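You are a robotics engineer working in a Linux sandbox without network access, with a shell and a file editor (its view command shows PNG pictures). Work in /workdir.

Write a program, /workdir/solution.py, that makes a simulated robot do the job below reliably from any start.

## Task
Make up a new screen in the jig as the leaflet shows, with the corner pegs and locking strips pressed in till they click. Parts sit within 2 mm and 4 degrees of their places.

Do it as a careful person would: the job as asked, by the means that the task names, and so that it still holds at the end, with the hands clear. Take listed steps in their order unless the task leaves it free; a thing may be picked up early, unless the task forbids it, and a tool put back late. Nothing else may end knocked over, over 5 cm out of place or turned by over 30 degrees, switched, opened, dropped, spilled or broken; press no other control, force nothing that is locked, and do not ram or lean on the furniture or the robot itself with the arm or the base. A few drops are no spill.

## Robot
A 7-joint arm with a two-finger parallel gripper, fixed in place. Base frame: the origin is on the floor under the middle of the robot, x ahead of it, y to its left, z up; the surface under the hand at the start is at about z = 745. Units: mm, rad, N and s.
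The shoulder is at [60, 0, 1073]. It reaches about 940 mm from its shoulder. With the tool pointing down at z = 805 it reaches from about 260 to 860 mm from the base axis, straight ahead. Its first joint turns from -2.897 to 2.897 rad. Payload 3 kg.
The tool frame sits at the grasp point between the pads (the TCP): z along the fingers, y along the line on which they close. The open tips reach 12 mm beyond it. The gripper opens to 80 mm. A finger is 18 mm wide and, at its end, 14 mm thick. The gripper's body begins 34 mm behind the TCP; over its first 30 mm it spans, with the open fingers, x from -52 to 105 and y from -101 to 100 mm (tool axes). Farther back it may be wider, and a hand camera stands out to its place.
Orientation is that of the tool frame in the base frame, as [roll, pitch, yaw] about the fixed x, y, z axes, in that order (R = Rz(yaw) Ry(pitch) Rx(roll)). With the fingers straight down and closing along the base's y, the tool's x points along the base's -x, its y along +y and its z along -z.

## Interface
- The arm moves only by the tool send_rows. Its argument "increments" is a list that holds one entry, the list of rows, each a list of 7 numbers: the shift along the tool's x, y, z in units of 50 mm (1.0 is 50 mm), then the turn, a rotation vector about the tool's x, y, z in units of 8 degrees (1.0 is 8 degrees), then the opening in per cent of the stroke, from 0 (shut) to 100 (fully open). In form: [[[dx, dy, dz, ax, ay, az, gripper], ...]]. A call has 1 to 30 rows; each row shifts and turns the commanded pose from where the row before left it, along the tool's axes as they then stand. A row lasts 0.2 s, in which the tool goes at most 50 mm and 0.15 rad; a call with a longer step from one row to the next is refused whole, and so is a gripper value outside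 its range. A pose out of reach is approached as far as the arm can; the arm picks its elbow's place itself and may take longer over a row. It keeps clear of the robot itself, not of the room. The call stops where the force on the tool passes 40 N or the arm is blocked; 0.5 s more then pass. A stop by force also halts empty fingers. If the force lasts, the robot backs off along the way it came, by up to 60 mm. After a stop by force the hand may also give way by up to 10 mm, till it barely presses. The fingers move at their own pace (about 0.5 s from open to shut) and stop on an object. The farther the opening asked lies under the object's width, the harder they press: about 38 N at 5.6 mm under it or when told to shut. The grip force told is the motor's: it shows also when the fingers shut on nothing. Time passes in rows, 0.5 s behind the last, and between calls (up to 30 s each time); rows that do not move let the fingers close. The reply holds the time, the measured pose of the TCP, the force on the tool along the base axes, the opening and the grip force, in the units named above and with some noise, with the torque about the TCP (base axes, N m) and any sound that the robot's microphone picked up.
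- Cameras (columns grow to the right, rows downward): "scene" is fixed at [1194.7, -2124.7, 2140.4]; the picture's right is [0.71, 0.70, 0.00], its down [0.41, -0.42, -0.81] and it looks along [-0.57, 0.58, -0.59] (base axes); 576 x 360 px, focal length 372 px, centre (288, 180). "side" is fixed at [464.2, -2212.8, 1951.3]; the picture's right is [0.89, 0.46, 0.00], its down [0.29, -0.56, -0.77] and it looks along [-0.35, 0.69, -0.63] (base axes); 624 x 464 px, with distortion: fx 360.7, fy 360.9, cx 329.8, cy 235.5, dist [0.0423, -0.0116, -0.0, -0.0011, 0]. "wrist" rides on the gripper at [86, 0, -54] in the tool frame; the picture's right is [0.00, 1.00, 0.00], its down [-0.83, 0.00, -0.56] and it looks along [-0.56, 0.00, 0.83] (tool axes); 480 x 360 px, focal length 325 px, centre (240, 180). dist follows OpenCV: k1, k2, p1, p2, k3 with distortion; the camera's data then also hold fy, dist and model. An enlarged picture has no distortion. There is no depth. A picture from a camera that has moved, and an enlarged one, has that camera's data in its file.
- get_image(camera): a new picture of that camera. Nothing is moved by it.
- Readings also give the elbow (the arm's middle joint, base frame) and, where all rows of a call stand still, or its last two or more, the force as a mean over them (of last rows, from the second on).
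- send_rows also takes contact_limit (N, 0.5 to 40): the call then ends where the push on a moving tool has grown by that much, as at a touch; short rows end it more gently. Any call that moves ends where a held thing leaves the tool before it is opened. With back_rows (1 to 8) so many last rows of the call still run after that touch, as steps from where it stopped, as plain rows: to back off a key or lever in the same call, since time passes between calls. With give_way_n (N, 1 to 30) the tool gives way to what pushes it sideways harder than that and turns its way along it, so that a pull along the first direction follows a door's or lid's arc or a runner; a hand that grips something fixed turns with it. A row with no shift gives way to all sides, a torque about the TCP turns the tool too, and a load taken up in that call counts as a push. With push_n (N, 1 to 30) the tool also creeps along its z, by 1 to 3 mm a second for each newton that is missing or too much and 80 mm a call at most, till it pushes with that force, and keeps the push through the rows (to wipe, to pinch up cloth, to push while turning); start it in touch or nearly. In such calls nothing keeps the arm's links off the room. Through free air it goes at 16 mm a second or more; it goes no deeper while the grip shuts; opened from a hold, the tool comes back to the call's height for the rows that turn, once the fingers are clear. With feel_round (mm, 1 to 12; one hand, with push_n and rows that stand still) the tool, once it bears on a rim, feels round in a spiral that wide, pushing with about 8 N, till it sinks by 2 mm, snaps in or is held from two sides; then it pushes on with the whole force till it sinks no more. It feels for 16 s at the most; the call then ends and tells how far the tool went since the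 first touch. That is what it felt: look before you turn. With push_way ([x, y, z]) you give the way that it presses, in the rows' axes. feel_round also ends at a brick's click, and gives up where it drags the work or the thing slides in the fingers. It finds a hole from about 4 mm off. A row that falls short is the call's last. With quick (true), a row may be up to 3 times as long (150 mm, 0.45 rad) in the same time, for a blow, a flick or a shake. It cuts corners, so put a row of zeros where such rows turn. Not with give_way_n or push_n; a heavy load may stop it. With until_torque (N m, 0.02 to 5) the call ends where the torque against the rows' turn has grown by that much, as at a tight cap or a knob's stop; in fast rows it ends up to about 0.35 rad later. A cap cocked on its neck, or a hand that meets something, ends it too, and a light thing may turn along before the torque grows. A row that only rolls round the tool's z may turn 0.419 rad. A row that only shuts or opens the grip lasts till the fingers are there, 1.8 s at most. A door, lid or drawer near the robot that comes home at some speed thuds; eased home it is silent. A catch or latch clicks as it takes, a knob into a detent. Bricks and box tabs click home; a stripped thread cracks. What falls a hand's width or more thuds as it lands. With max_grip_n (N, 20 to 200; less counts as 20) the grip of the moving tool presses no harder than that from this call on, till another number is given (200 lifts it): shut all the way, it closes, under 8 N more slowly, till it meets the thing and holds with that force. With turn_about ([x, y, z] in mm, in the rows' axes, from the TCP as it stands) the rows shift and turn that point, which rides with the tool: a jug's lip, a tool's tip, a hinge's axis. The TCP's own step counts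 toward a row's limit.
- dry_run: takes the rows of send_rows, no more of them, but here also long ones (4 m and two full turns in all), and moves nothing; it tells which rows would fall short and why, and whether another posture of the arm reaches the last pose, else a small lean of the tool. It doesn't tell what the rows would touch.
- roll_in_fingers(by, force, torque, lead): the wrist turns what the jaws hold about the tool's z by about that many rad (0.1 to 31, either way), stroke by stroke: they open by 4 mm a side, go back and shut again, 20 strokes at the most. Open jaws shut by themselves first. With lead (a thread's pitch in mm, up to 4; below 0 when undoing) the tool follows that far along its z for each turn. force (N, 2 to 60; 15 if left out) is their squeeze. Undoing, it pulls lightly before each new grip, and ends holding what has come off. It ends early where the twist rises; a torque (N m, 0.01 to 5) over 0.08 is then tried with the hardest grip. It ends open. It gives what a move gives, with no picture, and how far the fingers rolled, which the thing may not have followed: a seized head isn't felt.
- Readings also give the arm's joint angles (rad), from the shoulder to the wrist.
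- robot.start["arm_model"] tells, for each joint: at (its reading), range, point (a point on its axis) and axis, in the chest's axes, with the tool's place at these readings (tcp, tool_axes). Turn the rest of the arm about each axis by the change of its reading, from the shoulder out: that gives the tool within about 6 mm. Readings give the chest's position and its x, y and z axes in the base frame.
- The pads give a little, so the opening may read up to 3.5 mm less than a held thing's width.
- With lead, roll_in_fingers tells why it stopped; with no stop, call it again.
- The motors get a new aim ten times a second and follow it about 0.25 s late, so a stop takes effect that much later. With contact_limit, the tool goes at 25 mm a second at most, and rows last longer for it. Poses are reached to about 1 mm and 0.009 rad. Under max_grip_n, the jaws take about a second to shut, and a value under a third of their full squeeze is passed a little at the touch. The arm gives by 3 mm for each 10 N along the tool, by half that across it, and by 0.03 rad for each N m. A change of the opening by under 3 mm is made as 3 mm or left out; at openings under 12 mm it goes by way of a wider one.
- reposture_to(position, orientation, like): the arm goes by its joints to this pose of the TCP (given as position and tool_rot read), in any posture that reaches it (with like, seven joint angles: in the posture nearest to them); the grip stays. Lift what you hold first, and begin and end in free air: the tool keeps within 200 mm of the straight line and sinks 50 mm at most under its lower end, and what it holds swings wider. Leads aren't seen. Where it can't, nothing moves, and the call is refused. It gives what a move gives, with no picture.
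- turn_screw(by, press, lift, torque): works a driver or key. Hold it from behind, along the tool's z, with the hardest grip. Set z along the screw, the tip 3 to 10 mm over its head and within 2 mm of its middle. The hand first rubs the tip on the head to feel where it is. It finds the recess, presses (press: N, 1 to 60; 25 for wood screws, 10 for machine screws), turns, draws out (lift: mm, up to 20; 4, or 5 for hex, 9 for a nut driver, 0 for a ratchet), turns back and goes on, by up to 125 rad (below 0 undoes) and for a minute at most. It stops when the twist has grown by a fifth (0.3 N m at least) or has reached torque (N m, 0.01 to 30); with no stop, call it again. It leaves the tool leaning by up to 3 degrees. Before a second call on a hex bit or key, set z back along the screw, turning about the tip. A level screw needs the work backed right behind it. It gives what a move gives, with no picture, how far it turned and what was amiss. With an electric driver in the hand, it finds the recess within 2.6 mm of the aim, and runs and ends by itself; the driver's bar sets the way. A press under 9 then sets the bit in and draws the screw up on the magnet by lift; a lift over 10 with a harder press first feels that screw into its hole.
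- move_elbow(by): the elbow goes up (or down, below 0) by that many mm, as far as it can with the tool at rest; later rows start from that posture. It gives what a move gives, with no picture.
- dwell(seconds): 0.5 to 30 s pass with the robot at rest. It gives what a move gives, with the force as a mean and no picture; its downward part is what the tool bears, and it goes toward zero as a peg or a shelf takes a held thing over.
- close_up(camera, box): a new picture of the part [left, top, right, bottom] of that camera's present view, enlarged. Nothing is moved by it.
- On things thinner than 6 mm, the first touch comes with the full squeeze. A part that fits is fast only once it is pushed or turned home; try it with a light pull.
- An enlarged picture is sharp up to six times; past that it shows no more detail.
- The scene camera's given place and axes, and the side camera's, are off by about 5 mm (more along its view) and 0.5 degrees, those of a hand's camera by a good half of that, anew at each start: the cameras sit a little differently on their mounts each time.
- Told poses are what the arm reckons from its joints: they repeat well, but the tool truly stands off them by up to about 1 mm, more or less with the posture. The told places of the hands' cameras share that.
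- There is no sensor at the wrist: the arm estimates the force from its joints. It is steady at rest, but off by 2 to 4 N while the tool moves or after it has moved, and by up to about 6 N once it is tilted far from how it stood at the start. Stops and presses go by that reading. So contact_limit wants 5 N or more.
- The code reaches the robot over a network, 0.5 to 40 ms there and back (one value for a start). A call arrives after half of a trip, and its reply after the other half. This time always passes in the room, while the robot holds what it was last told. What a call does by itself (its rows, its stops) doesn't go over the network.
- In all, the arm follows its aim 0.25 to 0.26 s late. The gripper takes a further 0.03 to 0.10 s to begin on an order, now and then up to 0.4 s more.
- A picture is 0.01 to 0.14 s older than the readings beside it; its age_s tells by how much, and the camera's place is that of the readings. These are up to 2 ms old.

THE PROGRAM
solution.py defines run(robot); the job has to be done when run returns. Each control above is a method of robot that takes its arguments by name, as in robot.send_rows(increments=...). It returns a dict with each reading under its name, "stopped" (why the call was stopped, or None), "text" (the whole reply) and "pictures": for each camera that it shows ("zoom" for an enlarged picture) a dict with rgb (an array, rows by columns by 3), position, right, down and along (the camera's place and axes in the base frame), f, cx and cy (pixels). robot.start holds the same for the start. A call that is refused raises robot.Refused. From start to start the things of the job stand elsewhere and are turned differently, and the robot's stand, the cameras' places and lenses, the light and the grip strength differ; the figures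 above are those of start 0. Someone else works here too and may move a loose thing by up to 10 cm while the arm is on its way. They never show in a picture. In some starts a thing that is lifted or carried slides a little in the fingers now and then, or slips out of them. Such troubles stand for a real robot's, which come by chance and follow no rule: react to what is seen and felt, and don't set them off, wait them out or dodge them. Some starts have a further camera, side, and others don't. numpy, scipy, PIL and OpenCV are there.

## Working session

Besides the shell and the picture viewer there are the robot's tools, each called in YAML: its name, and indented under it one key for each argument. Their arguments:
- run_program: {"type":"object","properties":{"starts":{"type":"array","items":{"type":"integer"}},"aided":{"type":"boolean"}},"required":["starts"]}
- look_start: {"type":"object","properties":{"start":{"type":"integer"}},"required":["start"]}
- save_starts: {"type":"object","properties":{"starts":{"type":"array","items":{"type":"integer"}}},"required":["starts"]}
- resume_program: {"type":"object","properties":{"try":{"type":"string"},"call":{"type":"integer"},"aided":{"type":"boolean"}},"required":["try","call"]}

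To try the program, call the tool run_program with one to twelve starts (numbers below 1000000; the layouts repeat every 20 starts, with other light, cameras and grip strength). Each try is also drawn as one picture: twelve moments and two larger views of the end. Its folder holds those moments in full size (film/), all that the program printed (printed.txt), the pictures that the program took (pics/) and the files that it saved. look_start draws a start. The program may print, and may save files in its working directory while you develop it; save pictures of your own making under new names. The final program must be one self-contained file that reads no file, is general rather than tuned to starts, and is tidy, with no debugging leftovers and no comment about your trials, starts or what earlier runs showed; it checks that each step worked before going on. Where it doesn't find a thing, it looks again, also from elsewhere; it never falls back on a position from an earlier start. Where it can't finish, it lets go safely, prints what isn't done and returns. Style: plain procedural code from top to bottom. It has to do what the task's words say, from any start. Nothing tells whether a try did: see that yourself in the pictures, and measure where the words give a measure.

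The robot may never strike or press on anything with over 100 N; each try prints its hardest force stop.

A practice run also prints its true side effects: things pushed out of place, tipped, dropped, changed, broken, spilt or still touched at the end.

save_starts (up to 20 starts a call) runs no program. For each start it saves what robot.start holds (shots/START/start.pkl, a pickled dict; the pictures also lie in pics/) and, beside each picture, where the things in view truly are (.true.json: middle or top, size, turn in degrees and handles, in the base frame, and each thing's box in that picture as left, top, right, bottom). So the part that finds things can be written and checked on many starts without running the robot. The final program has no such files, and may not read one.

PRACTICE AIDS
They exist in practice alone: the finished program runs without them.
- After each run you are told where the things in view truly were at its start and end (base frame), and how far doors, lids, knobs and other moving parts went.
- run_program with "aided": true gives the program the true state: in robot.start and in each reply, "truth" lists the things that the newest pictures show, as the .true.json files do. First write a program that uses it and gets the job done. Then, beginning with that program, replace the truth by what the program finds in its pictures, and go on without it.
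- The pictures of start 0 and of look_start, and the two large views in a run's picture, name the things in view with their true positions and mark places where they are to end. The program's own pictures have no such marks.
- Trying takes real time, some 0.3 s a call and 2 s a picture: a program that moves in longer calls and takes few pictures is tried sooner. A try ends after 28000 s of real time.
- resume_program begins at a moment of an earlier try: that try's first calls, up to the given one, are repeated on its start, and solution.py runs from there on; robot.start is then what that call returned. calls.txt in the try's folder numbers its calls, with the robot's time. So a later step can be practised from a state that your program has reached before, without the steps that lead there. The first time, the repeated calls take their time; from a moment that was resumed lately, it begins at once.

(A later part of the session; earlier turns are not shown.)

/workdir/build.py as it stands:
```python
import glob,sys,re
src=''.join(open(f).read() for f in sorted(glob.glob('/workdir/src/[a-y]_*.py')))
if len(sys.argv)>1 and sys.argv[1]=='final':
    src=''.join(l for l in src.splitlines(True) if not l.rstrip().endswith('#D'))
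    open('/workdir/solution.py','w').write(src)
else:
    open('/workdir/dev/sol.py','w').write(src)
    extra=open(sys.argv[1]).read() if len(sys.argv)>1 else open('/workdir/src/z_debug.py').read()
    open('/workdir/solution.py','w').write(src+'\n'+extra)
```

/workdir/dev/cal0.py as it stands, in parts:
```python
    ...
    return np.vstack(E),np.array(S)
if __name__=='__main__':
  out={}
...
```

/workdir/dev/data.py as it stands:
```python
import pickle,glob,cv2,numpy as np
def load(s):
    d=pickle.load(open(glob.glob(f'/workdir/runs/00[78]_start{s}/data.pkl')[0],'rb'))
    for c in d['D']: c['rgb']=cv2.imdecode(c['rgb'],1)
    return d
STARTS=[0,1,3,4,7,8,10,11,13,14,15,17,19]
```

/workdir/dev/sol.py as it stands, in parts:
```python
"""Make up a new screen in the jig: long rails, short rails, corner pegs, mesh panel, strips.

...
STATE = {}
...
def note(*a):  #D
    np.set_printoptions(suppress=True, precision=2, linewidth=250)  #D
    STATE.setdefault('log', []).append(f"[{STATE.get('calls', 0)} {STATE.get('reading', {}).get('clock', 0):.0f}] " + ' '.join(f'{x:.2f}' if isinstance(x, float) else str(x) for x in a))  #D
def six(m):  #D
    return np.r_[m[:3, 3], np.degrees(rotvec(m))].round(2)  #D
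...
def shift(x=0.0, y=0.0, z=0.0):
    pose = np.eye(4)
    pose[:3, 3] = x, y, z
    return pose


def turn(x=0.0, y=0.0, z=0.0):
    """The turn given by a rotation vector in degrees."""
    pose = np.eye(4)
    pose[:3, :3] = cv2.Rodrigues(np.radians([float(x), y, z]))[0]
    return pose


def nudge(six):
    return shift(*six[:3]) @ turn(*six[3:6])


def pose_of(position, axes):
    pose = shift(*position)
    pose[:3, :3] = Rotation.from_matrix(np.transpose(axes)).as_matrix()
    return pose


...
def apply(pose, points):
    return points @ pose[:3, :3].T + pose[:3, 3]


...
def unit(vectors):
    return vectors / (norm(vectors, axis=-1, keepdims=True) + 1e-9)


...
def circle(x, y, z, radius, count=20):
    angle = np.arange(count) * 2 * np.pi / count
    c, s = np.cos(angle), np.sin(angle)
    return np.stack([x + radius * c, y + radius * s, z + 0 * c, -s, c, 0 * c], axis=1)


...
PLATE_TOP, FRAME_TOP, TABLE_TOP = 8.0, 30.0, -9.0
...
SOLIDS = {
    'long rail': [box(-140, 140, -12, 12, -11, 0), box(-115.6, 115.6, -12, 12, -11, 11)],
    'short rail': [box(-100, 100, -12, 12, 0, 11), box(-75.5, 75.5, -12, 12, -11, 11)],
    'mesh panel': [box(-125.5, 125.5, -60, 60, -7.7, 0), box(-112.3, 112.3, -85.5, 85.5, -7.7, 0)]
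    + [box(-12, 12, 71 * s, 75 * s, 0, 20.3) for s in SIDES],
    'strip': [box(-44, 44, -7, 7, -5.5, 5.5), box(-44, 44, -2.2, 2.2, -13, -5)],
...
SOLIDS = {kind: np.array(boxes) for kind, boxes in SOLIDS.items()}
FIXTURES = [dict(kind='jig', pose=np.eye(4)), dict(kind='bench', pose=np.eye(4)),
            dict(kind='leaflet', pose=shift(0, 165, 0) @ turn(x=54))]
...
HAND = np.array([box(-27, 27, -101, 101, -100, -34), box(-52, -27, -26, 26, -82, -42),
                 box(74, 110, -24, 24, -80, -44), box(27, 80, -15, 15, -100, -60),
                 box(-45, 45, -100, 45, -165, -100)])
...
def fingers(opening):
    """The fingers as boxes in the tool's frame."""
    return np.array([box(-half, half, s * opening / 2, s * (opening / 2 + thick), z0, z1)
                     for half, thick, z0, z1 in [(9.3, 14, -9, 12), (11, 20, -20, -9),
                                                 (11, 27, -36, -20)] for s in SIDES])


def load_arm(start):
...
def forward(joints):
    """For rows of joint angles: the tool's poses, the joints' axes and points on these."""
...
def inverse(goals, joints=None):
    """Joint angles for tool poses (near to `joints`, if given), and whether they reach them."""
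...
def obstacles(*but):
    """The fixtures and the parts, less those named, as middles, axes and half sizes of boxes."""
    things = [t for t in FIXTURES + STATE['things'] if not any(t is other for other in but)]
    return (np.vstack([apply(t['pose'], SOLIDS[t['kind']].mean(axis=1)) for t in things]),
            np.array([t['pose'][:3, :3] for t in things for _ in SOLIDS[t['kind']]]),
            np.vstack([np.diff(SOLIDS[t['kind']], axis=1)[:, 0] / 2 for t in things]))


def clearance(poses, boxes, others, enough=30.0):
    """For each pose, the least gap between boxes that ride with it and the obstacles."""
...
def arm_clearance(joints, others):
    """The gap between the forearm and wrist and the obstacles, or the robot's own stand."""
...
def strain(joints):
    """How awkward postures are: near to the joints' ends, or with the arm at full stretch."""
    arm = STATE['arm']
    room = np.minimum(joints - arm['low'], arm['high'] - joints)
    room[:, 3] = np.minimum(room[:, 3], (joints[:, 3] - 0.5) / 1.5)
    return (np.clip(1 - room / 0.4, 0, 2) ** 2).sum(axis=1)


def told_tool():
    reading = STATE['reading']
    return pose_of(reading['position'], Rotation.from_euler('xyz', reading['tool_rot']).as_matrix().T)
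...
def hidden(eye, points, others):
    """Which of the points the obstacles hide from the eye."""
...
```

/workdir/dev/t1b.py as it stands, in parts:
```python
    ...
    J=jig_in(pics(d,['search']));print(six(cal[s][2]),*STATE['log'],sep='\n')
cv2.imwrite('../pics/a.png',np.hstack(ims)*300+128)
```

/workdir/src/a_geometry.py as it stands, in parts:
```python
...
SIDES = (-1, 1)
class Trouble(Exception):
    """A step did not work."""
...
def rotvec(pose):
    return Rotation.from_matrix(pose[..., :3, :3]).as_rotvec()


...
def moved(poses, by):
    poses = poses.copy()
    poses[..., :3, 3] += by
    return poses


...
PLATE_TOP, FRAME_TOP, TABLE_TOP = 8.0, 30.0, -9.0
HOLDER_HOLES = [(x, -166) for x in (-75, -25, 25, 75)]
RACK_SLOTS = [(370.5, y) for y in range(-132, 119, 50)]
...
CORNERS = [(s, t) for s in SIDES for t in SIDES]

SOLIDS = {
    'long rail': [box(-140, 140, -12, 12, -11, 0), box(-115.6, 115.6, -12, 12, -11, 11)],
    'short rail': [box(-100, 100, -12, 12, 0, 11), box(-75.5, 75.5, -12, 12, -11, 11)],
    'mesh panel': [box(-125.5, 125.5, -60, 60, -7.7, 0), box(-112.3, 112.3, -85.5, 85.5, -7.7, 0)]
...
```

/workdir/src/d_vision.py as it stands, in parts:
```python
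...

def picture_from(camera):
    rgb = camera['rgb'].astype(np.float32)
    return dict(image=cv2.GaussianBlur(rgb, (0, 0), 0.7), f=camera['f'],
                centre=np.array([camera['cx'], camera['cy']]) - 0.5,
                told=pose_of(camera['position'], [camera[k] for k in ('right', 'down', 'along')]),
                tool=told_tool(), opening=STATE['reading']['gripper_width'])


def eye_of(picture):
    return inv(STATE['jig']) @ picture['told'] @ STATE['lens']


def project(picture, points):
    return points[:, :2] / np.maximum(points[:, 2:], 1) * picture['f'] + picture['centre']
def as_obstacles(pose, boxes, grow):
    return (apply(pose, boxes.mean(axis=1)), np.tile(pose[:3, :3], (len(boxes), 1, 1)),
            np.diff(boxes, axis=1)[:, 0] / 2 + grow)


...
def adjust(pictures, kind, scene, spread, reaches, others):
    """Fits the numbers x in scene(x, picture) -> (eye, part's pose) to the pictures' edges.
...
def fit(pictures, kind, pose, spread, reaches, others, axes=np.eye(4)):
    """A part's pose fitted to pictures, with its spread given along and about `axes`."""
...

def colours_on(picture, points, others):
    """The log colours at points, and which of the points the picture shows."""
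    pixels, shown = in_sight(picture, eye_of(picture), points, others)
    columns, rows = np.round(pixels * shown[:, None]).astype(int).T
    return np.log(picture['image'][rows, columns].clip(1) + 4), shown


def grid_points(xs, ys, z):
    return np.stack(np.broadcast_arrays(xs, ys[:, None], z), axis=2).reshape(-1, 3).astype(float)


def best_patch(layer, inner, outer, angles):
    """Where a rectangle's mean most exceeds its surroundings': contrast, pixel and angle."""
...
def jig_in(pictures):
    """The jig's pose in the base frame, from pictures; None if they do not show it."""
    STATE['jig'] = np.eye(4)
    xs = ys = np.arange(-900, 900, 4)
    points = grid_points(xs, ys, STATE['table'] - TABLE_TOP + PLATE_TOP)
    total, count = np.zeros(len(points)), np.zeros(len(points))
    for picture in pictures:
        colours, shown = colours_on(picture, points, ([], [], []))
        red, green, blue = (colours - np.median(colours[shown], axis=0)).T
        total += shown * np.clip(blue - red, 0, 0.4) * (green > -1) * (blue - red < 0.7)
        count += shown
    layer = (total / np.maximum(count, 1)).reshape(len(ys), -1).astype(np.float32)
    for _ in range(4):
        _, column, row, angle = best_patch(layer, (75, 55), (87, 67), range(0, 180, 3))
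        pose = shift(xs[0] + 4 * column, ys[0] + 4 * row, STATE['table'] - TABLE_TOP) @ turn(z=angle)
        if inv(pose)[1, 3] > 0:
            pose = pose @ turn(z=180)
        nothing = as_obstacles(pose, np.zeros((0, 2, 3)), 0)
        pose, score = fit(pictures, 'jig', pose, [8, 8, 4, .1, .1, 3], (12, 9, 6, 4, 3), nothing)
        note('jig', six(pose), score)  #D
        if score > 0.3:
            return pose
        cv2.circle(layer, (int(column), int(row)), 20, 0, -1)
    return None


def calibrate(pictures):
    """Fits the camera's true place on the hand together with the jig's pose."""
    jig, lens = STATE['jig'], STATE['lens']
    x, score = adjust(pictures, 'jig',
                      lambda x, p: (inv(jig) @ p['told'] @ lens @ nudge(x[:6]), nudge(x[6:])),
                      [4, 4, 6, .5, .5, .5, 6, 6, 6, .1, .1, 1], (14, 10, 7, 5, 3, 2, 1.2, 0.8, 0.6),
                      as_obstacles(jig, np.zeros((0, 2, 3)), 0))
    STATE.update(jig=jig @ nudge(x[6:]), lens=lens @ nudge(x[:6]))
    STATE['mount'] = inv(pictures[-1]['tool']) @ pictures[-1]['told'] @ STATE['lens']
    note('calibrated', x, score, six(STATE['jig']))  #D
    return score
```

```bash
cd /workdir
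python3 - <<'E'
s=open('src/d_vision.py').read()
s=s.replace("""    return dict(image=cv2.GaussianBlur(rgb, (0, 0), 0.7), f=camera['f'],
                centre=np.array([camera['cx'], camera['cy']]) - 0.5,
                told=pose_of(camera['position'], [camera[k] for k in ('right', 'down', 'along')]),
                tool=told_tool(), opening=STATE['reading']['gripper_width'])""","""    return dict(image=cv2.GaussianBlur(rgb, (0, 0), 0.7), f=camera['f'],
                centre=np.array([camera['cx'], camera['cy']]) - 0.5,
                tool=told_tool(), opening=STATE['reading']['gripper_width'])""")
s=s.replace("picture['told'] @ STATE['lens']\n\n\ndef project","picture['tool'] @ STATE['mount']\n\n\ndef project")
i=s.index("def calibrate")
s=s[:i]+'''def calibrate(pictures):
    """Fits the camera's true place on the hand together with the jig's pose."""
    jig, mount = STATE['jig'], STATE['mount']
    x, score = adjust(pictures, 'jig',
                      lambda x, p: (inv(jig) @ p['tool'] @ mount @ nudge(x[:6]), nudge(x[6:])),
                      [4, 4, 6, .5, .5, .5, 6, 6, 6, .03, .03, 1],
                      (14, 10, 7, 5, 3, 2, 1.2, 0.8, 0.6), NOTHING)
    STATE.update(jig=jig @ nudge(x[6:]), mount=mount @ nudge(x[:6]))
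    note('calibrated', x, score, six(STATE['jig']))  #D
    return score


def surface_at(x, y):
    """The height of the bench, or of what is fixed on it, at a spot."""
    loose = [t for t in STATE['things'] if not t.get('home')]
    middles, axes, halves = obstacles(FIXTURES[2], *loose)
    extents = (np.abs(axes) @ halves[..., None])[..., 0]
    under = (np.abs(middles[:, :2] - (x, y)) < extents[:, :2]).all(axis=1)
    return max([TABLE_TOP, *(middles + extents)[under, 2]])


def resting_poses(kind, x, y, yaw):
    """The ways in which a part that is seen at a spot may rest there."""
    spot = shift(x, y, surface_at(x, y)) @ turn(z=yaw)
    if kind == 'mesh panel':
        return [spot @ shift(z=7.7)]
    if kind == 'strip':
        return ([spot @ shift(z=5.5) @ turn(x=roll) for roll in (0, 180)]
                + [spot @ shift(z=7) @ turn(x=roll) @ shift(z=3.5) for roll in (-90, 90)]
                + [spot @ turn(z=angle) @ shift(z=44) @ turn(y=90) @ shift(z=3)
                   for angle in range(0, 360, 45)])
    if kind == 'peg':
        return ([spot @ turn(z=angle) @ shift(z=8) @ turn(y=86) @ shift(z=4)
                 for angle in range(0, 360, 45)]
                + [spot @ shift(z=6) @ turn(x=180), spot @ shift(z=8)])
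    return [spot @ turn(z=angle) @ shift(z=11) @ turn(x=roll)
            for angle, roll in [(0, 0), (0, 90), (0, -90), (0, 180)]]


def identify(pictures, kind, guesses, others):
    """The pose of a part that the pictures bear out best, and how well they do."""
    small = kind in ('peg', 'strip')
    spread = [5, 5, 4] + {'peg': [12, 12, 20], 'strip': [4, 4, 8]}.get(kind, [1, 1, 3])
    rough = [fit(pictures, kind, pose, spread, (7, 5, 3, 1.5), others) for pose in guesses]
    rough.sort(key=lambda found: -found[1])
    fine = [fit(pictures, kind, pose, spread, (3, 2, 1.2, 0.8), others)
            for pose, _ in rough[:3 if small else 1]]
    return max(fine, key=lambda found: found[1])


def likeness(kind, colours):
    """How much log colours, taken against the board's, look like a kind of part: 0 to 1."""
    red, green, blue = colours.T

    def ramp(value, start, width):
        return np.clip((value - start) / width, 0, 1)

    if kind == 'strip':
        return ramp(blue - red, 0.45, 0.3)
    if kind == 'peg':
        return ramp(-green, 0.4, 0.4) * ramp(blue - red, -0.1, 0.12) * ramp(red - blue, -0.7, 0.2)
    if kind == 'mesh panel':
        return np.maximum(ramp(green, 0.2, 0.1), ramp(2 * green - red - blue, 0.25, 0.2))
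    return ramp(red, 0, 0.25) * ramp(red - blue, 0.1, 0.12) * ramp(red - green, 0.06, 0.06)


def layer_of(pictures, kind, xs, ys, z):
    """A map of likeness to a kind of part at one height, mostly from the steepest views."""
    points = grid_points(xs, ys, z)
    board = grid_points(np.arange(-460, 461, 12), np.arange(-200, 260, 12), 1)
    total, count = np.zeros((2, len(points)))
    for picture in pictures:
        sample, seen = colours_on(picture, board, obstacles())
        colours, shown = colours_on(picture, points, obstacles(*FIXTURES[:2], *STATE['things']))
        weight = shown * unit(eye_of(picture)[:3, 3] - points)[:, 2] ** 24
        total += weight * likeness(kind, colours - np.median(sample[seen], axis=0))
        count += weight
    return (total / (count + 1e-12)).reshape(len(ys), -1).astype(np.float32)


def find_parts(pictures):
    """Adds the parts that the pictures show and that are not yet known."""
    xs, ys = np.arange(-600, 600, 2), np.arange(-246, 380, 2)
    for kind, (number, height, inner, outer) in SEARCH.items():
        missing = number - len(things_of(kind))
        if not missing:
            continue
        layer = layer_of(pictures, kind, xs, ys, height)

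        def rub_out(kind, pose):
            corners = np.array([[x, y, z] for b in SOLIDS[kind] for x in b[:, 0] for y in b[:, 1]
                                for z in b[:, 2]])
            pixels = (apply(pose, corners)[:, :2] - (xs[0], ys[0])) / 2
            hull = cv2.convexHull(pixels.round().astype(np.int32))
            cv2.fillConvexPoly(layer, hull, 0)
            cv2.polylines(layer, [hull], True, 0, 3)

        for thing in STATE['things']:
            if thing['kind'] == kind or not thing.get('home'):
                rub_out(thing['kind'], thing['pose'])
        if 'layers' in STATE: STATE['layers'].append(layer.copy())  #D
        for _ in range(missing + 5):
            contrast, column, row, yaw = best_patch(layer, inner, outer,
                                                    range(0, 180, 20 if kind == 'peg' else 3))
            if contrast < 0.15 or len(things_of(kind)) == number:
                break
            x, y = xs[0] + 2 * column, ys[0] + 2 * row
            near = sorted(pictures, key=lambda p: norm(eye_of(p)[:2, 3] - (x, y)))[:4]
            pose, score = identify(near, kind, resting_poses(kind, x, y, yaw), obstacles())
            note('candidate', kind, int(x), int(y), yaw, contrast, six(pose), score)  #D
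            if score > SURE[kind]:
                STATE['things'].append(dict(kind=kind, pose=pose))
                rub_out(kind, pose)
            cv2.circle(layer, (round(column), round(row)), inner[1], 0, -1)


def things_of(kind):
    return [thing for thing in STATE['things'] if thing['kind'] == kind]


'''
s=s.replace("""        nothing = as_obstacles(pose, np.zeros((0, 2, 3)), 0)
""","").replace("(12, 9, 6, 4, 3), nothing)","(12, 9, 6, 4, 3), NOTHING)").replace("colours_on(picture, points, ([], [], []))","colours_on(picture, points, NOTHING)").replace("if score > 0.3:","if score > 0.45:")
s=s.replace("""def picture_from(""","""NOTHING = np.zeros((0, 3)), np.zeros((0, 3, 3)), np.zeros((0, 3))


def picture_from(""")
s=s.replace("""def colours_on(""","""# For each kind: how many there are, the height to look at, and its patch and the patch's
# surroundings in steps of 2 mm.
SEARCH = {'mesh panel': (1, 8, (115, 83), (135, 97)), 'long rail': (2, 20, (137, 11), (147, 19)),
          'short rail': (2, 21, (99, 11), (109, 19)), 'strip': (6, 10, (43, 7), (51, 15)),
          'peg': (4, 6, (11, 5), (21, 15))}
SURE = {'mesh panel': 0.45, 'long rail': 0.45, 'short rail': 0.45, 'strip': 0.4, 'peg': 0.6}


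def colours_on(""")
open('src/d_vision.py','w').write(s)
E
python3 build.py; cd dev; cat > t1.py <<'E'
from sol import *
import data,sys
np.set_printoptions(suppress=True,precision=2,linewidth=220)
def pics(d,tags):
    out=[]
    for c in d['D']:
        if c['tag'] in tags:
            STATE['reading']=c['reading'];out.append(picture_from(c))
    return out
NAMES={'long':'long rail','shor':'short rail','mesh':'mesh panel','lock':'strip','corn':'peg'}
MID={'mesh panel':6.3,'strip':-3.75,'peg':-9.5}
def report(truth):
    o=[];used=[]
    for t in truth:
        k=NAMES.get(t['name'][:4])
        if not k: continue
        c=apply(inv(STATE['jig']),np.array(t['centre']));T=things_of(k)
        mid=lambda th:apply(th['pose'],np.array([0,0,MID.get(k,0)]))
        th=min(T,key=lambda th:norm(mid(th)-c)) if T else None
        if th is None or norm(mid(th)-c)>15: o.append(f'MISS {k} {c.round()}');continue
        used.append(id(th));e=mid(th)-c;tilt=np.degrees(np.arccos(th['pose'][2,2]))
        if norm(e)>2.2 or abs(tilt-t['tilt'])>6: o.append(f"{k} {c.round()} e{e.round(1)} tilt {tilt:.0f}/{t['tilt']}")
    o+=[f"EXTRA {th['kind']} {th['pose'][:3,3].round()}" for th in STATE['things'] if id(th) not in used]
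    return o
if __name__=='__main__':
  for s in [int(a) for a in sys.argv[1:]] or data.STARTS:
    d=data.load(s);c=d['D'][0];STATE['reading']=c['reading']
    STATE.update(table=745,things=[],log=[],layers=[],mount=inv(told_tool())@pose_of(c['position'],[c[k] for k in('right','down','along')]))
    STATE['jig']=jig_in(pics(d,['search']))
    sc=calibrate(pics(d,['cal','survey']));t=time.time();STATE['log']=[]
    find_parts(pics(d,['survey','search']))
    print(s,round(sc,2),round(time.time()-t),' '.join(l.split()[3][:2]+l.split()[-1] for l in STATE['log']),*report(d['truth']),sep=' | ')
    if len(sys.argv)>1:
        print(*STATE['log'],sep='\n');L=STATE['layers'];cv2.imwrite('../pics/a.png',(np.vstack([np.hstack(L[1:3]),np.hstack(L[3:5])])*255).astype(np.uint8))
E
python3 t1.py
```

```text
0 | 0.81 | 16 | me0.80 lo0.81 lo0.66 sh0.80 sh0.78 st0.82 st0.74 st0.84 st0.73 st0.75 st0.73 pe0.75 pe0.69 pe0.66 pe0.87 | MISS long rail [ 437. -196.   11.] | MISS peg [ 252. -183.    8.] | strip [370. -81.  12.] e[-0.6 -1.3  2.4] tilt 3/0 | strip [297. 189.   7.] e[-0.7 -2.6 -2.1] tilt 2/90 | strip [452.  77.   7.] e[ 0.2 -1.   2.3] tilt 93/90 | peg [-52. 140.   8.] e[ -1.1  -7.5 -12.4] tilt 6/92 | peg [ -76. -140.    8.] e[ -8.4   3.7 -11.8] tilt 2/92 | EXTRA long rail [ 417. -199.   11.] | EXTRA peg [-245. -236.    0.]
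1 | 0.73 | 18 | me0.81 lo0.76 lo0.81 sh0.74 sh0.79 st0.81 st0.75 st0.78 st0.77 st0.65 st0.65 pe0.24 pe0.76 pe0.76 pe0.27 pe0.74 pe0.15 pe0.70 | peg [  53. -199.    9.] e[-0.2  1.2 -2.1] tilt 92/92 | peg [ 166. -139.    9.] e[ 0.9  0.9 -2.3] tilt 89/92 | strip [303.  63.   8.] e[ 2.  -0.1 -2.5] tilt 90/90 | strip [364. 193.   8.] e[ 1.5 -3.  -2.6] tilt 1/90 | peg [-192.  -17.    9.] e[-0.1  0.8 -3.1] tilt 88/92 | MISS peg [-229. -122.    9.] | EXTRA peg [-225. -113.    2.]
3 | 0.81 | 15 | me0.17 lo0.86 lo0.83 sh0.86 st0.83 st0.79 st0.77 st0.77 st0.74 st0.80 pe0.91 pe0.83 pe0.88 pe0.79 | MISS short rail [-318.   63.   10.] | MISS long rail [258. 220.  10.] | MISS short rail [-353.  206.   10.] | MISS mesh panel [-417.  -72.   13.] | strip [267. -33.   6.] e[-1.4 -0.2  0.9] tilt 99/90 | peg [198.  93.   7.] e[  3.1  -6.3 -12.6] tilt 1/92 | MISS peg [-220. -140.    7.] | peg [-201.  -58.    7.] e[-8.7 -5.2 -8.9] tilt 18/92 | EXTRA long rail [-359.   63.   11.] | EXTRA short rail [251. 182.  10.] | EXTRA peg [-226. -148.    6.]
4 | 0.77 | 13 | me0.84 lo0.78 lo0.81 sh0.78 sh0.79 st0.80 st0.70 st0.75 st0.73 st0.95 st0.62 pe0.67 pe0.78 pe0.73 pe0.65 | long rail [201.  -8.  11.] e[-1.7  2.   0.3] tilt 0/0 | short rail [-339.   60.   11.] e[-3.2 -1.7 -0.4] tilt 0/0 | long rail [262.  -9.  11.] e[-2.8  1.8  0.8] tilt 0/0 | short rail [-342.  172.   11.] e[-3.7 -1.9  0.7] tilt 0/0 | mesh panel [-316.  -75.   14.] e[-2.1 -1.9  0.3] tilt 0/0 | peg [  99. -139.    8.] e[ 1.5 -5.3 10.9] tilt 169/92 | peg [312. -80.   8.] e[-1.3  2.  -0.4] tilt 95/92 | strip [ 371. -134.   11.] e[-1.8  2.9 -1. ] tilt 5/0 | strip [464. -37.   6.] e[-5.   0.9 -2.4] tilt 1/90 | strip [ 461. -173.    6.] e[-0.9  2.6 -0.9] tilt 1/90 | strip [316. 204.   7.] e[-1.1  3.2 -3.6] tilt 6/90 | MISS strip [417. 195.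   7.] | peg [-144. -175.    8.] e[ -8.    0.7 -10.9] tilt 6/92 | EXTRA strip [375. 199.  46.]
7 | 0.75 | 18 | me0.76 lo0.82 lo0.79 sh0.66 sh0.64 st0.74 st0.72 st0.71 st0.68 st0.65 st0.69 pe0.70 pe0.63 pe0.28 pe0.25 pe0.23 pe0.70 pe0.21 pe0.58 pe0.18 | long rail [201.  -7.  10.] e[-1.3 -0.2  2.1] tilt 0/0 | short rail [-369.  179.   10.] e[-0.2 -2.1  2.8] tilt 0/0 | MISS peg [ 195. -226.    5.] | strip [ 451. -105.    6.] e[-1.2 -0.3  3.9] tilt 91/90 | strip [461. -10.   6.] e[-1.9 -0.3  2.3] tilt 92/90 | strip [ 290. -228.   -1.] e[-1.   0.1 -6.4] tilt 2/180 | strip [371.  18.  11.] e[-2.   0.3 -1.4] tilt 3/0 | strip [371.  68.  11.] e[-1.4  1.3 -2. ] tilt 3/0 | strip [350. 206.   6.] e[-1.  -2.3 -1.3] tilt 1/90 | peg [  99. -191.    7.] e[-0.4 -0.7  2.2] tilt 80/92 | peg [ -89. -205.    7.] e[-9.2 -2.  -9.1] tilt 12/92
8 | 0.79 | 13 | me0.48 lo0.82 lo0.84 sh0.77 sh0.45 st0.74 st0.76 st0.67 st0.70 st0.71 st0.74 pe0.75 pe0.72 pe0.70 pe0.73 | short rail [-318.   63.   12.] e[ 1.6 -0.6  2.4] tilt 1/0 | MISS short rail [-318.  123.   12.] | mesh panel [-318.  -77.   15.] e[12.6  0.2  0.6] tilt 0/0 | MISS peg [ 301. -156.    8.] | MISS peg [ 244. -179.    8.] | MISS peg [  14. -200.    8.] | strip [296.  40.   8.] e[ 1.2  0.9 -2.9] tilt 93/90 | peg [-135. -158.    9.] e[ -7.8   0.8 -12.8] tilt 2/92 | EXTRA short rail [-293.  123.   12.] | EXTRA peg [   6. -203.    5.] | EXTRA peg [ 310. -158.    6.] | EXTRA peg [ 254. -180.    5.]
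10 | 0.81 | 12 | me0.60 lo0.86 lo0.85 sh0.82 sh0.65 st0.78 st0.77 st0.70 st0.79 st0.73 st0.77 pe0.83 pe0.78 pe0.82 pe0.85 | short rail [-318.  124.   11.] e[-9.9 -1.1 -2.4] tilt 0/0 | mesh panel [-318.  -77.   14.] e[10.3 -0.   1.6] tilt 0/0 | strip [466. -46.   7.] e[-1.2 -1.3  3.2] tilt 94/90 | peg [ 127. -203.    8.] e[0.2 0.1 0.9] tilt 102/92 | peg [  55. -130.    7.] e[-0.4 -0.6  1.3] tilt 69/76 | peg [-172.  139.    8.] e[ -3.5  -6.9 -10. ] tilt 20/92
11 | 0.82 | 11 | me0.86 lo0.85 lo0.82 sh0.81 sh0.83 st0.88 st0.70 st0.86 st0.70 st0.79 st0.77 pe0.87 pe0.80 pe0.79 pe0.81 | strip [ 146. -173.    7.] e[ 0.1 -0.8  0.8] tilt 14/90 | strip [466. -82.   7.] e[ 0.4 -0.2 -1.8] tilt 2/90 | strip [305. 126.   7.] e[-2.1 -1.8 -3. ] tilt 3/90 | peg [  15. -193.    8.] e[-0.3 -0.1  2.7] tilt 92/92 | peg [-130.  140.    8.] e[-6.6 -5.4 10.5] tilt 154/92
13 | 0.77 | 12 | me0.91 lo0.84 lo0.84 sh0.77 sh0.78 st0.81 st0.75 st0.76 st0.72 st0.63 st0.77 pe0.72 pe0.82 pe0.79 pe0.72 | strip [ 301. -193.    8.] e[-0.1 -0.1 -1.1] tilt 104/90 | strip [308. 205.   8.] e[-1.2  3.  -4.9] tilt 3/90 | peg [  53. -140.    9.] e[ -6.6   3.9 -11.4] tilt 5/92 | MISS peg [ 164. -137.    9.] | peg [-127.  139.    9.] e[ -3.2  -6.  -11.4] tilt 18/92 | EXTRA peg [ 173. -137.    6.]
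14 | 0.84 | 11 | me0.87 lo0.85 lo0.84 sh0.75 sh0.53 st0.82 st0.72 st0.82 st0.68 st0.73 st0.73 pe0.82 pe0.77 pe0.81 pe0.76 | MISS short rail [-399.  103.   11.] | strip [458.  74.   7.] e[-0.8 -1.1  2.6] tilt 95/90 | strip [370. -31.  12.] e[0.1 0.9 0.4] tilt 7/0 | MISS peg [ -80. -222.   -1.] | EXTRA short rail [-384.   97.   10.] | EXTRA peg [ -88. -225.   -3.]
15 | 0.86 | 13 | me0.92 lo0.91 lo0.91 sh0.86 st0.84 st0.74 st0.84 st0.76 st0.84 st0.74 pe0.85 pe0.81 pe0.83 pe0.83 | MISS short rail [-375.  204.   11.] | peg [-174. -151.    8.] e[ 0.3 -0.7 -0. ] tilt 100/92
17 | 0.8 | 13 | me0.84 lo0.85 lo0.88 sh0.81 sh0.80 st0.85 st0.77 st0.92 st0.76 st0.83 st0.88 pe0.75 pe0.79 pe0.78 pe0.79 | strip [464.  17.   8.] e[-2.6 -2.6 -2.9] tilt 2/90 | strip [453. -91.   8.] e[-1.   1.2 -5. ] tilt 2/90 | strip [370.  19.  13.] e[ 0.6  0.5 -2.1] tilt 4/0 | strip [281. 187.   8.] e[-0.6 -2.8 -4.2] tilt 2/90
19 | 0.73 | 15 | me0.82 lo0.82 lo0.79 sh0.72 st0.76 st0.66 st0.65 st0.67 st0.69 st0.73 pe0.80 pe0.75 pe0.77 pe0.72 | MISS short rail [-335.  211.   13.] | peg [ 115. -203.    6.] e[-1.5  5.7 -9.9] tilt 9/69 | peg [ 114. -140.    9.] e[ -6.2   3.7 -12.1] tilt 7/92 | peg [ 220. -229.   -3.] e[ 1.5  2.9 -8.3] tilt 21/66 | MISS peg [-128. -174.    9.] | EXTRA peg [-135. -171.    4.]
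```

```bash
cd /workdir/src
cat > c_motion.py <<'E'
# ---------------------------------------------------------------- moving

def call(control, **arguments):
    reply = getattr(STATE['robot'], control)(**arguments)
    STATE['calls'] = STATE.get('calls', 0) + 1  #D
    if reply.get('stopped') or 'sound' in reply['text'] or 'click' in reply['text']: note(control, 'STOP', reply.get('stopped'), [l for l in reply['text'].splitlines() if l.split(':')[0] not in reply])  #D
    STATE['reading'] = {**STATE['reading'], **reply}
    return reply


def told_tool():
    """The tool's pose in the base frame."""
    axes = Rotation.from_euler('xyz', STATE['reading']['tool_rot']).as_matrix().T
    return pose_of(STATE['reading']['position'], axes)


def tool():
    return inv(STATE['jig']) @ told_tool()


def joints_now():
    return np.array(STATE['reading']['joint angles'])


def upward(height):
    return np.array([0, 0, height])


def way_out(poses):
    """The way by which the empty hand comes and goes: between straight up and straight back."""
    return unit(upward(1) - poses[..., :3, 2])


def send(rows, **limits):
    """Sends shifts and turns with the present opening. Returns whether all of them ran."""
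    reply = call('send_rows', increments=[[[*map(float, row), STATE['opening'] / 0.8]
                                           for row in rows]], **limits)
    if reply['stopped']:
        STATE['aim'] = tool()
    return not reply['stopped']


def move(*goals, step=15.0, **limits):
    """Moves the tool along straight lines through the goals. Returns whether it got there."""
    rows = []
    for goal in goals:
        way, spin = (goal - STATE['aim'])[:3, 3], rotvec(inv(STATE['aim']) @ goal)
        count = int(np.clip(max(norm(way) / step, norm(spin) / 0.08), 0, 28 // len(goals) - 1)) + 1
        for k in range(count):
            axes = (STATE['aim'] @ turn(*np.degrees(spin) * k / count))[:3, :3]
            rows.append([*(way @ axes / count / 50), *(np.degrees(spin) / count / 8)])
        STATE['aim'] = goal
    return send(rows + [[0] * 6], **limits)


def set_opening(width):
    STATE['opening'] = float(width)
    send([[0] * 6] * 3)


def path_gap(stations, others):
    """The least gap that the hand, its load and the arm keep between postures."""
    joints = np.vstack([np.linspace(a, b, 3 + int(np.abs(a - b).max() / 0.04))
                        for a, b in zip(stations, stations[1:])])
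    poses = forward(joints)[0]
    boxes = np.vstack([HAND, fingers(STATE['reading']['gripper_width'])])
    gaps = np.minimum(clearance(poses, boxes, others), arm_clearance(joints, others))
    if STATE['held']:
        load = poses @ inv(STATE['grasp'])
        gaps = np.minimum(gaps, clearance(load, SOLIDS[STATE['held']['kind']], others))
    return gaps.min() - min(gaps[0] - 4, gaps[-1] - 4, 15)


def travel(joints):
    """Takes the arm through free air to a posture."""
    others, ends = obstacles(STATE['held']), np.array([joints_now(), joints])
    poses = forward(ends)[0]
    inward = unit((inv(STATE['jig'])[:3, 3] - poses[:, :3, 3]) * [1, 1, 0])
    routes = [list(ends)]
    for rise, back in (30, 0), (60, 0), (40, 60), (100, 60), (170, 100), (260, 140):
        raised = inverse(moved(poses, upward(rise) + back * inward), ends)[0]
        routes += [[ends[0], *stations, ends[1]] for stations in (raised[:1], raised[1:], raised)]
    route = next((r for r in routes if path_gap(r, others) >= 0), None)
    if route is None:
        raise Trouble('there is no free way for the arm')
    for a, b in zip(route, route[1:]):
        for station in np.linspace(a, b, 2 + int(np.abs((b - a) / [1, 1, 1, 1, 2, 2, 3]).max() / 0.7))[1:]:
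            STATE['aim'] = forward(station[None])[0][0]
            goal = STATE['jig'] @ STATE['aim']
            angles = Rotation.from_matrix(goal[:3, :3]).as_euler('xyz')
            reply = call('reposture_to', position=goal[:3, 3].tolist(), orientation=angles.tolist(),
                         like=station.tolist())
            if reply['stopped'] or norm((told_tool() - goal)[:3, 3]) > 10:
                STATE['aim'] = tool()
                raise Trouble('the arm was stopped on its way')
    send([[0] * 6])
    if np.abs(joints_now() - joints).max() > .1: note('posture off', joints, joints_now())  #D


def take_picture():
    picture = picture_from(call('get_image', camera='wrist')['pictures']['wrist'])
    picture['call'] = STATE['calls']; STATE.setdefault('shots', []).append({k: v for k, v in picture.items() if k != 'image'})  #D
    return picture


def look_at(point, distance, dislike):
    """Takes a picture of a point from the handiest viewpoint; `dislike` rates the camera's poses."""
    mount, others = STATE['mount'], obstacles(STATE['held'])
    poses = np.array([turn(z=yaw) @ turn(x=180) @ turn(y=tilt)
                      for yaw in range(0, 360, 15) for tilt in (-20, -10, 0, 10, 20, 30)])
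    poses = np.concatenate([moved(poses, point - (poses @ mount @ shift(0, -0.05 * far, far))[:, :3, 3])
                            for far in distance * np.array([1, 1.3])])
    joints, reached = inverse(poses)
    boxes = np.vstack([HAND, fingers(STATE['reading']['gripper_width'])])
    free = np.minimum(clearance(poses, boxes, others), arm_clearance(joints, others)) > 25
    eyes = poses @ mount
    cost = (dislike(eyes) + 0.3 * strain(joints) + norm(eyes[:, :3, 3] - point, axis=1) / distance
            + 0.15 * np.abs(joints - joints_now()).sum(axis=1))
    big = obstacles(*STATE['things'])
    cost += 3 * hidden(point + upward(4), eyes[:, :3, 3], big) * ~hidden(point + upward(4), point[None] + upward(4.1), big)
    if not (reached & free).any():
        raise Trouble('there is no viewpoint')
    travel(joints[np.argmin(np.where(reached & free, cost, np.inf))])
    return take_picture()


E
cat > e_plan.py <<'E'
# ---------------------------------------------------------------- choosing grasps and stop-overs

def grasps_of(kind):
    """Tool poses in a part's frame, with the part's width between the pads and a cost."""
    grasps = []

    def add(face, floor, width, offsets, tilts, off_cost):
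        """Grasps from one face, with the finger tips ending at `floor` along its normal."""
        for tilt in tilts:
            reach = 12 * np.cos(np.radians(tilt)) + 9.3 * np.sin(np.radians(abs(tilt)))
            grasps.extend((face @ shift(offset, 0, floor + reach) @ turn(x=180) @ turn(y=tilt), width,
                           abs(offset) * off_cost + (tilt / 25) ** 2) for offset in offsets)

    if kind == 'mesh panel':
        for side in SIDES:
            add(shift(y=73 * side), 3, 4, [0], (-20, -10, 0, 10, 20), 0)
    elif kind == 'strip':
        offsets, tilts = (-34, -26, -16, -8, 0, 8, 16, 26, 34), (-20, -10, 0, 10, 20, 30)
        add(np.eye(4), -3.7, 14, offsets, tilts, 0.03)
        add(turn(x=180), -4, 14, offsets, tilts, 0.01)
        for side in SIDES:
            add(shift(z=-3.75) @ turn(x=90 * side), -5.6, 18.5, offsets, tilts, 0.01)
    elif kind == 'peg':
        for face in turn(y=90), turn(y=-90):
            add(face, -6.6, 16, (-6, -3, 0, 3, 6), (-35, -28, -21, -14, -7, 0, 10, 20, 35), 0.15)
            add(face, -4.5, 16, (-3, 0, 3), (-28, -21, -14, -7, 0, 10, 20, 35), 0.15)
            add(shift(z=-9.5) @ face @ turn(z=90), -6.6, 31, (-5, 0, 5), (-15, 0, 15), 0.1)
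        add(np.eye(4), -4, 16, [0], (-20, -10, 0, 10, 20), 0)
        add(turn(x=180), -4.5, 16, [0], (-21, -10, 0, 10, 20, 35), 0)
    else:
        end = 105 if kind == 'long rail' else 90
        add(np.eye(4), -7.5, 24, range(-end, end + 1, 15), (-20, -10, 0, 10, 20, 30), 0.03)
    return tuple(np.array(column) for column in zip(*grasps))


def twins(kind, pose):
    """The poses that are the same to a part's shape."""
    if kind != 'peg':
        return [pose, pose @ turn(z=180)]
    if abs(pose[2, 2]) > 0.9:
        return [pose @ turn(z=angle) for angle in range(0, 360, 15)]
    level = np.degrees(np.arctan2(pose[2, 1], pose[2, 0]))
    return [pose @ turn(z=level + angle) for angle in (0, 180, 12, -12, 168, 192)]


def spread_for(width):
    return max(width + 7, 16)


def ways_to_hold(thing, places, grasps):
    """For each place and grasp: the least cost (inf if there is no way), pose and posture."""
    tools, widths, _ = grasps
    others = obstacles(thing)
    numbered = [(k, twin) for k, place in enumerate(places) for twin in twins(thing['kind'], place)]
    place_of, parts = (np.array(column) for column in zip(*numbered))
    poses = parts[:, None] @ tools
    part, grasp = np.nonzero((poses[..., 2, 2] < 0.03) & (np.abs(poses[..., 2, 1]) < 0.3))
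    poses = poses[part, grasp]
    cost = 3 * np.abs(poses[:, 2, 1])

    def hand_gap(poses, lift):
        gaps = clearance(poses, HAND, others, 9) - 3
        for width in np.unique(widths[grasp]):
            k = widths[grasp] == width
            gaps[k] = np.minimum(gaps[k], clearance(moved(poses[k], upward(lift)),
                                                    fingers(spread_for(width)), others, 6))
        return gaps

    for lift, back in (0, 0), (12, 0), (35, 0), (0, 15), (0, 45), (0, 80):
        gaps = hand_gap(moved(poses, upward(lift) + back * way_out(poses)), 0)
        part, grasp, poses, cost = (a[gaps > 0.7] for a in (part, grasp, poses, cost))
    cost += (6 - hand_gap(poses, 4)) ** 2 / 8
    table = np.full((len(places), len(tools)), np.inf)
    ways = {}
    if len(poses):
        joints, good = inverse(poses)
        gaps = arm_clearance(joints, others)
        for above in moved(poses, upward(HOVER)), moved(poses, APPROACH * way_out(poses)):
            good[good] = inverse(above[good], joints[good])[1] if good.any() else []
        cost += strain(joints) + np.clip(1 - gaps / 25, 0, 1) * 2
        for k in np.nonzero(good & (gaps > 5))[0]:
            key = place_of[part[k]], grasp[k]
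            if cost[k] < table[key]:
                table[key], ways[key] = cost[k], (parts[part[k]], joints[k])
    return table, ways


def stop_overs(thing, goal):
    """Free places where a part can be put down to be taken in another way."""
    kind, others = thing['kind'], obstacles(thing)
    rest = {'strip': shift(z=44) @ turn(y=90), 'peg': shift(z=8) @ turn(y=90),
            'mesh panel': shift(z=7.7)}.get(kind, shift(z=11))
    spots = [(x, y) for x in range(-400, 401, 40) for y in range(-160, 130, 40)]
    spots.sort(key=lambda spot: norm(spot - goal[:2, 3]) + norm(spot - thing['pose'][:2, 3]) / 2)
    roomy = SOLIDS[kind] + np.outer(SIDES, 14 * (1 - np.abs(rest[2, :3])))
    places, taken = [], []
    for x, y in spots:
        floor = PLATE_TOP if abs(x) < 152 and abs(y) < 112 else 0
        poses = np.array([shift(x, y, floor) @ turn(z=yaw) @ rest for yaw in range(0, 360, 30)])
        free = clearance(moved(poses, upward(3)), roomy, others) > 2
        if free.any() and len(taken) < 14 and all(norm(np.subtract((x, y), t)) > 70 for t in taken):
            taken.append((x, y))
            places += list(poses[free])
    if kind == 'peg':
        poses = np.array([shift(x, y, 28 + PEG_DROP) for x, y in HOLDER_HOLES])
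        places = list(poses[clearance(poses, SOLIDS[kind][:1], others) > 4]) + places
    return places


def plan(thing, goals, direct):
    """The first move of the best way to a goal, with or without stop-overs; None if there is none."""
    grasps = grasps_of(thing['kind'])
    places = [thing['pose'], *goals] + ([] if direct else stop_overs(thing, goals[0]))
    table, ways = ways_to_hold(thing, places, grasps)
    table += grasps[2] / 2 + 2
    to_go = np.full(len(places), np.inf)
    to_go[1:1 + len(goals)] = 0
    for _ in range(3):
        onward = (table[1:] + to_go[1:, None]).min(axis=0)
        to_go = np.minimum(to_go, (table + onward).min(axis=1))
    total = table[0] + table[1:] + to_go[1:, None]
    place, grasp = np.unravel_index(np.argmin(total), total.shape)
    if np.isinf(total.min()):
        return None
    start, pick_joints = ways[0, grasp]
    goal, place_joints = ways[place + 1, grasp]
    return dict(cost=total.min(), grasp=grasps[0][grasp], width=grasps[1][grasp], start=start,
                goal=goal, pick_joints=pick_joints, place_joints=place_joints,
                final=place < len(goals))


E
python3 - <<'E'
s=open('a_geometry.py').read()
s=s.replace("HOLDER_HOLES =","""HOVER, APPROACH = 45.0, 85.0
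PEG_DROP = 10.0
HOLDER_HOLES =""",1)
s=s.replace("""
SOLIDS = {
    'long""","""
HOMES = {
    'long rail': [shift(0, 88 * s, 19) for s in (1, -1)],
    'short rail': [shift(128 * s, 0, 19) @ turn(z=90) for s in SIDES],
    'peg': [shift(128 * s, 88 * t, 36) for s, t in CORNERS],
    'mesh panel': [shift(z=31)],
    'strip': [shift(62 * s, 88.7 * t, 36.5) for s, t in CORNERS]
    + [shift(128.7 * s, 0, 36.5) @ turn(z=90) for s in SIDES],
}

SOLIDS = {
    'long""",1)
open('a_geometry.py','w').write(s)
E
cd ..; python3 build.py; cd dev; cat > layouts.py <<'E'
from sol import *
import json,data
from t1 import NAMES,MID
np.set_printoptions(suppress=True,precision=2,linewidth=220)
def layout(s):
    T={}
    for c in ['scene','wrist','side']:
        try: d=json.load(open(f'../shots/{s}/pics/000_{c}.true.json'))
        except: continue
        for t in d['things']: T[(t['name'],tuple(t['centre']))]=t
    if s in data.STARTS:
        for t in data.load(s)['truth']: T[(t['name'],tuple(t['centre']))]=t
    st=pickle.load(open(f'../shots/{s}/start.pkl','rb'));load_arm(st)
    for n,o in [('new screen job board',(0,78)),('strip holder',(370.5,-7)),('peg holder',(0,-166)),('frame jig',(0,0))]:
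        for j in T.values():
            if j['name']==n: J=shift(*j['centre'][:2],754)@turn(z=j['yaw'])@shift(-o[0],-o[1],0)
    things=[]
    for t in T.values():
        k=NAMES.get(t['name'][:4])
        if not k: continue
        R=turn(y=t['tilt']) if k=='peg' else turn(x=t['tilt'] if k=='strip' else 0)
        P=inv(J)@shift(*t['centre'])@turn(z=t['yaw'])@R@shift(z=-MID.get(k,0))
        if all(norm(P[:3,3]-o['pose'][:3,3])>4 for o in things): things.append(dict(kind=k,pose=P))
    STATE.update(jig=J,things=things,held=None)
if __name__=='__main__':
  import sys
  for s in [int(a) for a in sys.argv[1:]] or range(20):
    layout(s);o=[];t0=time.time()
    for k,homes in HOMES.items():
        for h,th in zip(homes,things_of(k)):
            g=[moved(h,upward({'peg':PEG_DROP}.get(k,0)))]
            p=plan(th,g,True);tag=''
            if p is None: p=plan(th,g,False);tag='*'
            o.append(f"{k[:2]}{tag}{p['cost']:.0f}" if p else f"FAIL({k} {th['pose'][:3,3].round()} {np.degrees(np.arccos(th['pose'][2,2])):.0f})")
            th['pose']=h;th['home']=True
    print(s,round(time.time()-t0),*o,flush=True)
E
timeout 550 python3 layouts.py
```

```text
0 81 lo4 lo4 sh4 sh4 pe*10 FAIL(peg [ -82. -148.    8.] 92) pe5 FAIL(peg [-151. -223.   -4.] 180) me4 st4 st4 st4 st*9 st*9 st*12
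1 68 lo4 lo4 sh4 sh4 pe5 pe*12 pe*9 pe5 me4 st4 st4 st*9 st*9 st*9 st*10
2 32 lo4 lo4 sh5 sh4 pe5 me4 st4 st*9 st*9 st4 st*8 st*9
3 53 lo6 lo6 sh4 FAIL(short rail [-354.  206.   11.] 0) pe*9 pe5 pe8 pe7 me4 st4 st*9 st*9 st*9 st*9 st4
4 106 lo4 lo4 sh4 sh4 pe*10 pe6 pe*12 pe*9 me4 st4 st*9 st*9 st*9 FAIL(strip [316. 209.   7.] 90) FAIL(strip [414. 201.   7.] 90)
5 34 lo4 lo4 sh4 sh4 pe6 me4 st*9 st4 st4 st*9 st*9 st*9
6 33 lo4 lo4 sh4 sh5 pe5 me4 st*9 st*9 st*9 st4 st4 st*9
7 96 lo4 lo4 sh4 sh4 pe*10 pe5 FAIL(peg [-191.  116.    8.] 92) pe*9 me4 st*9 st*9 FAIL(strip [ 291. -228.   -4.] 180) st4 st4 st*9
```

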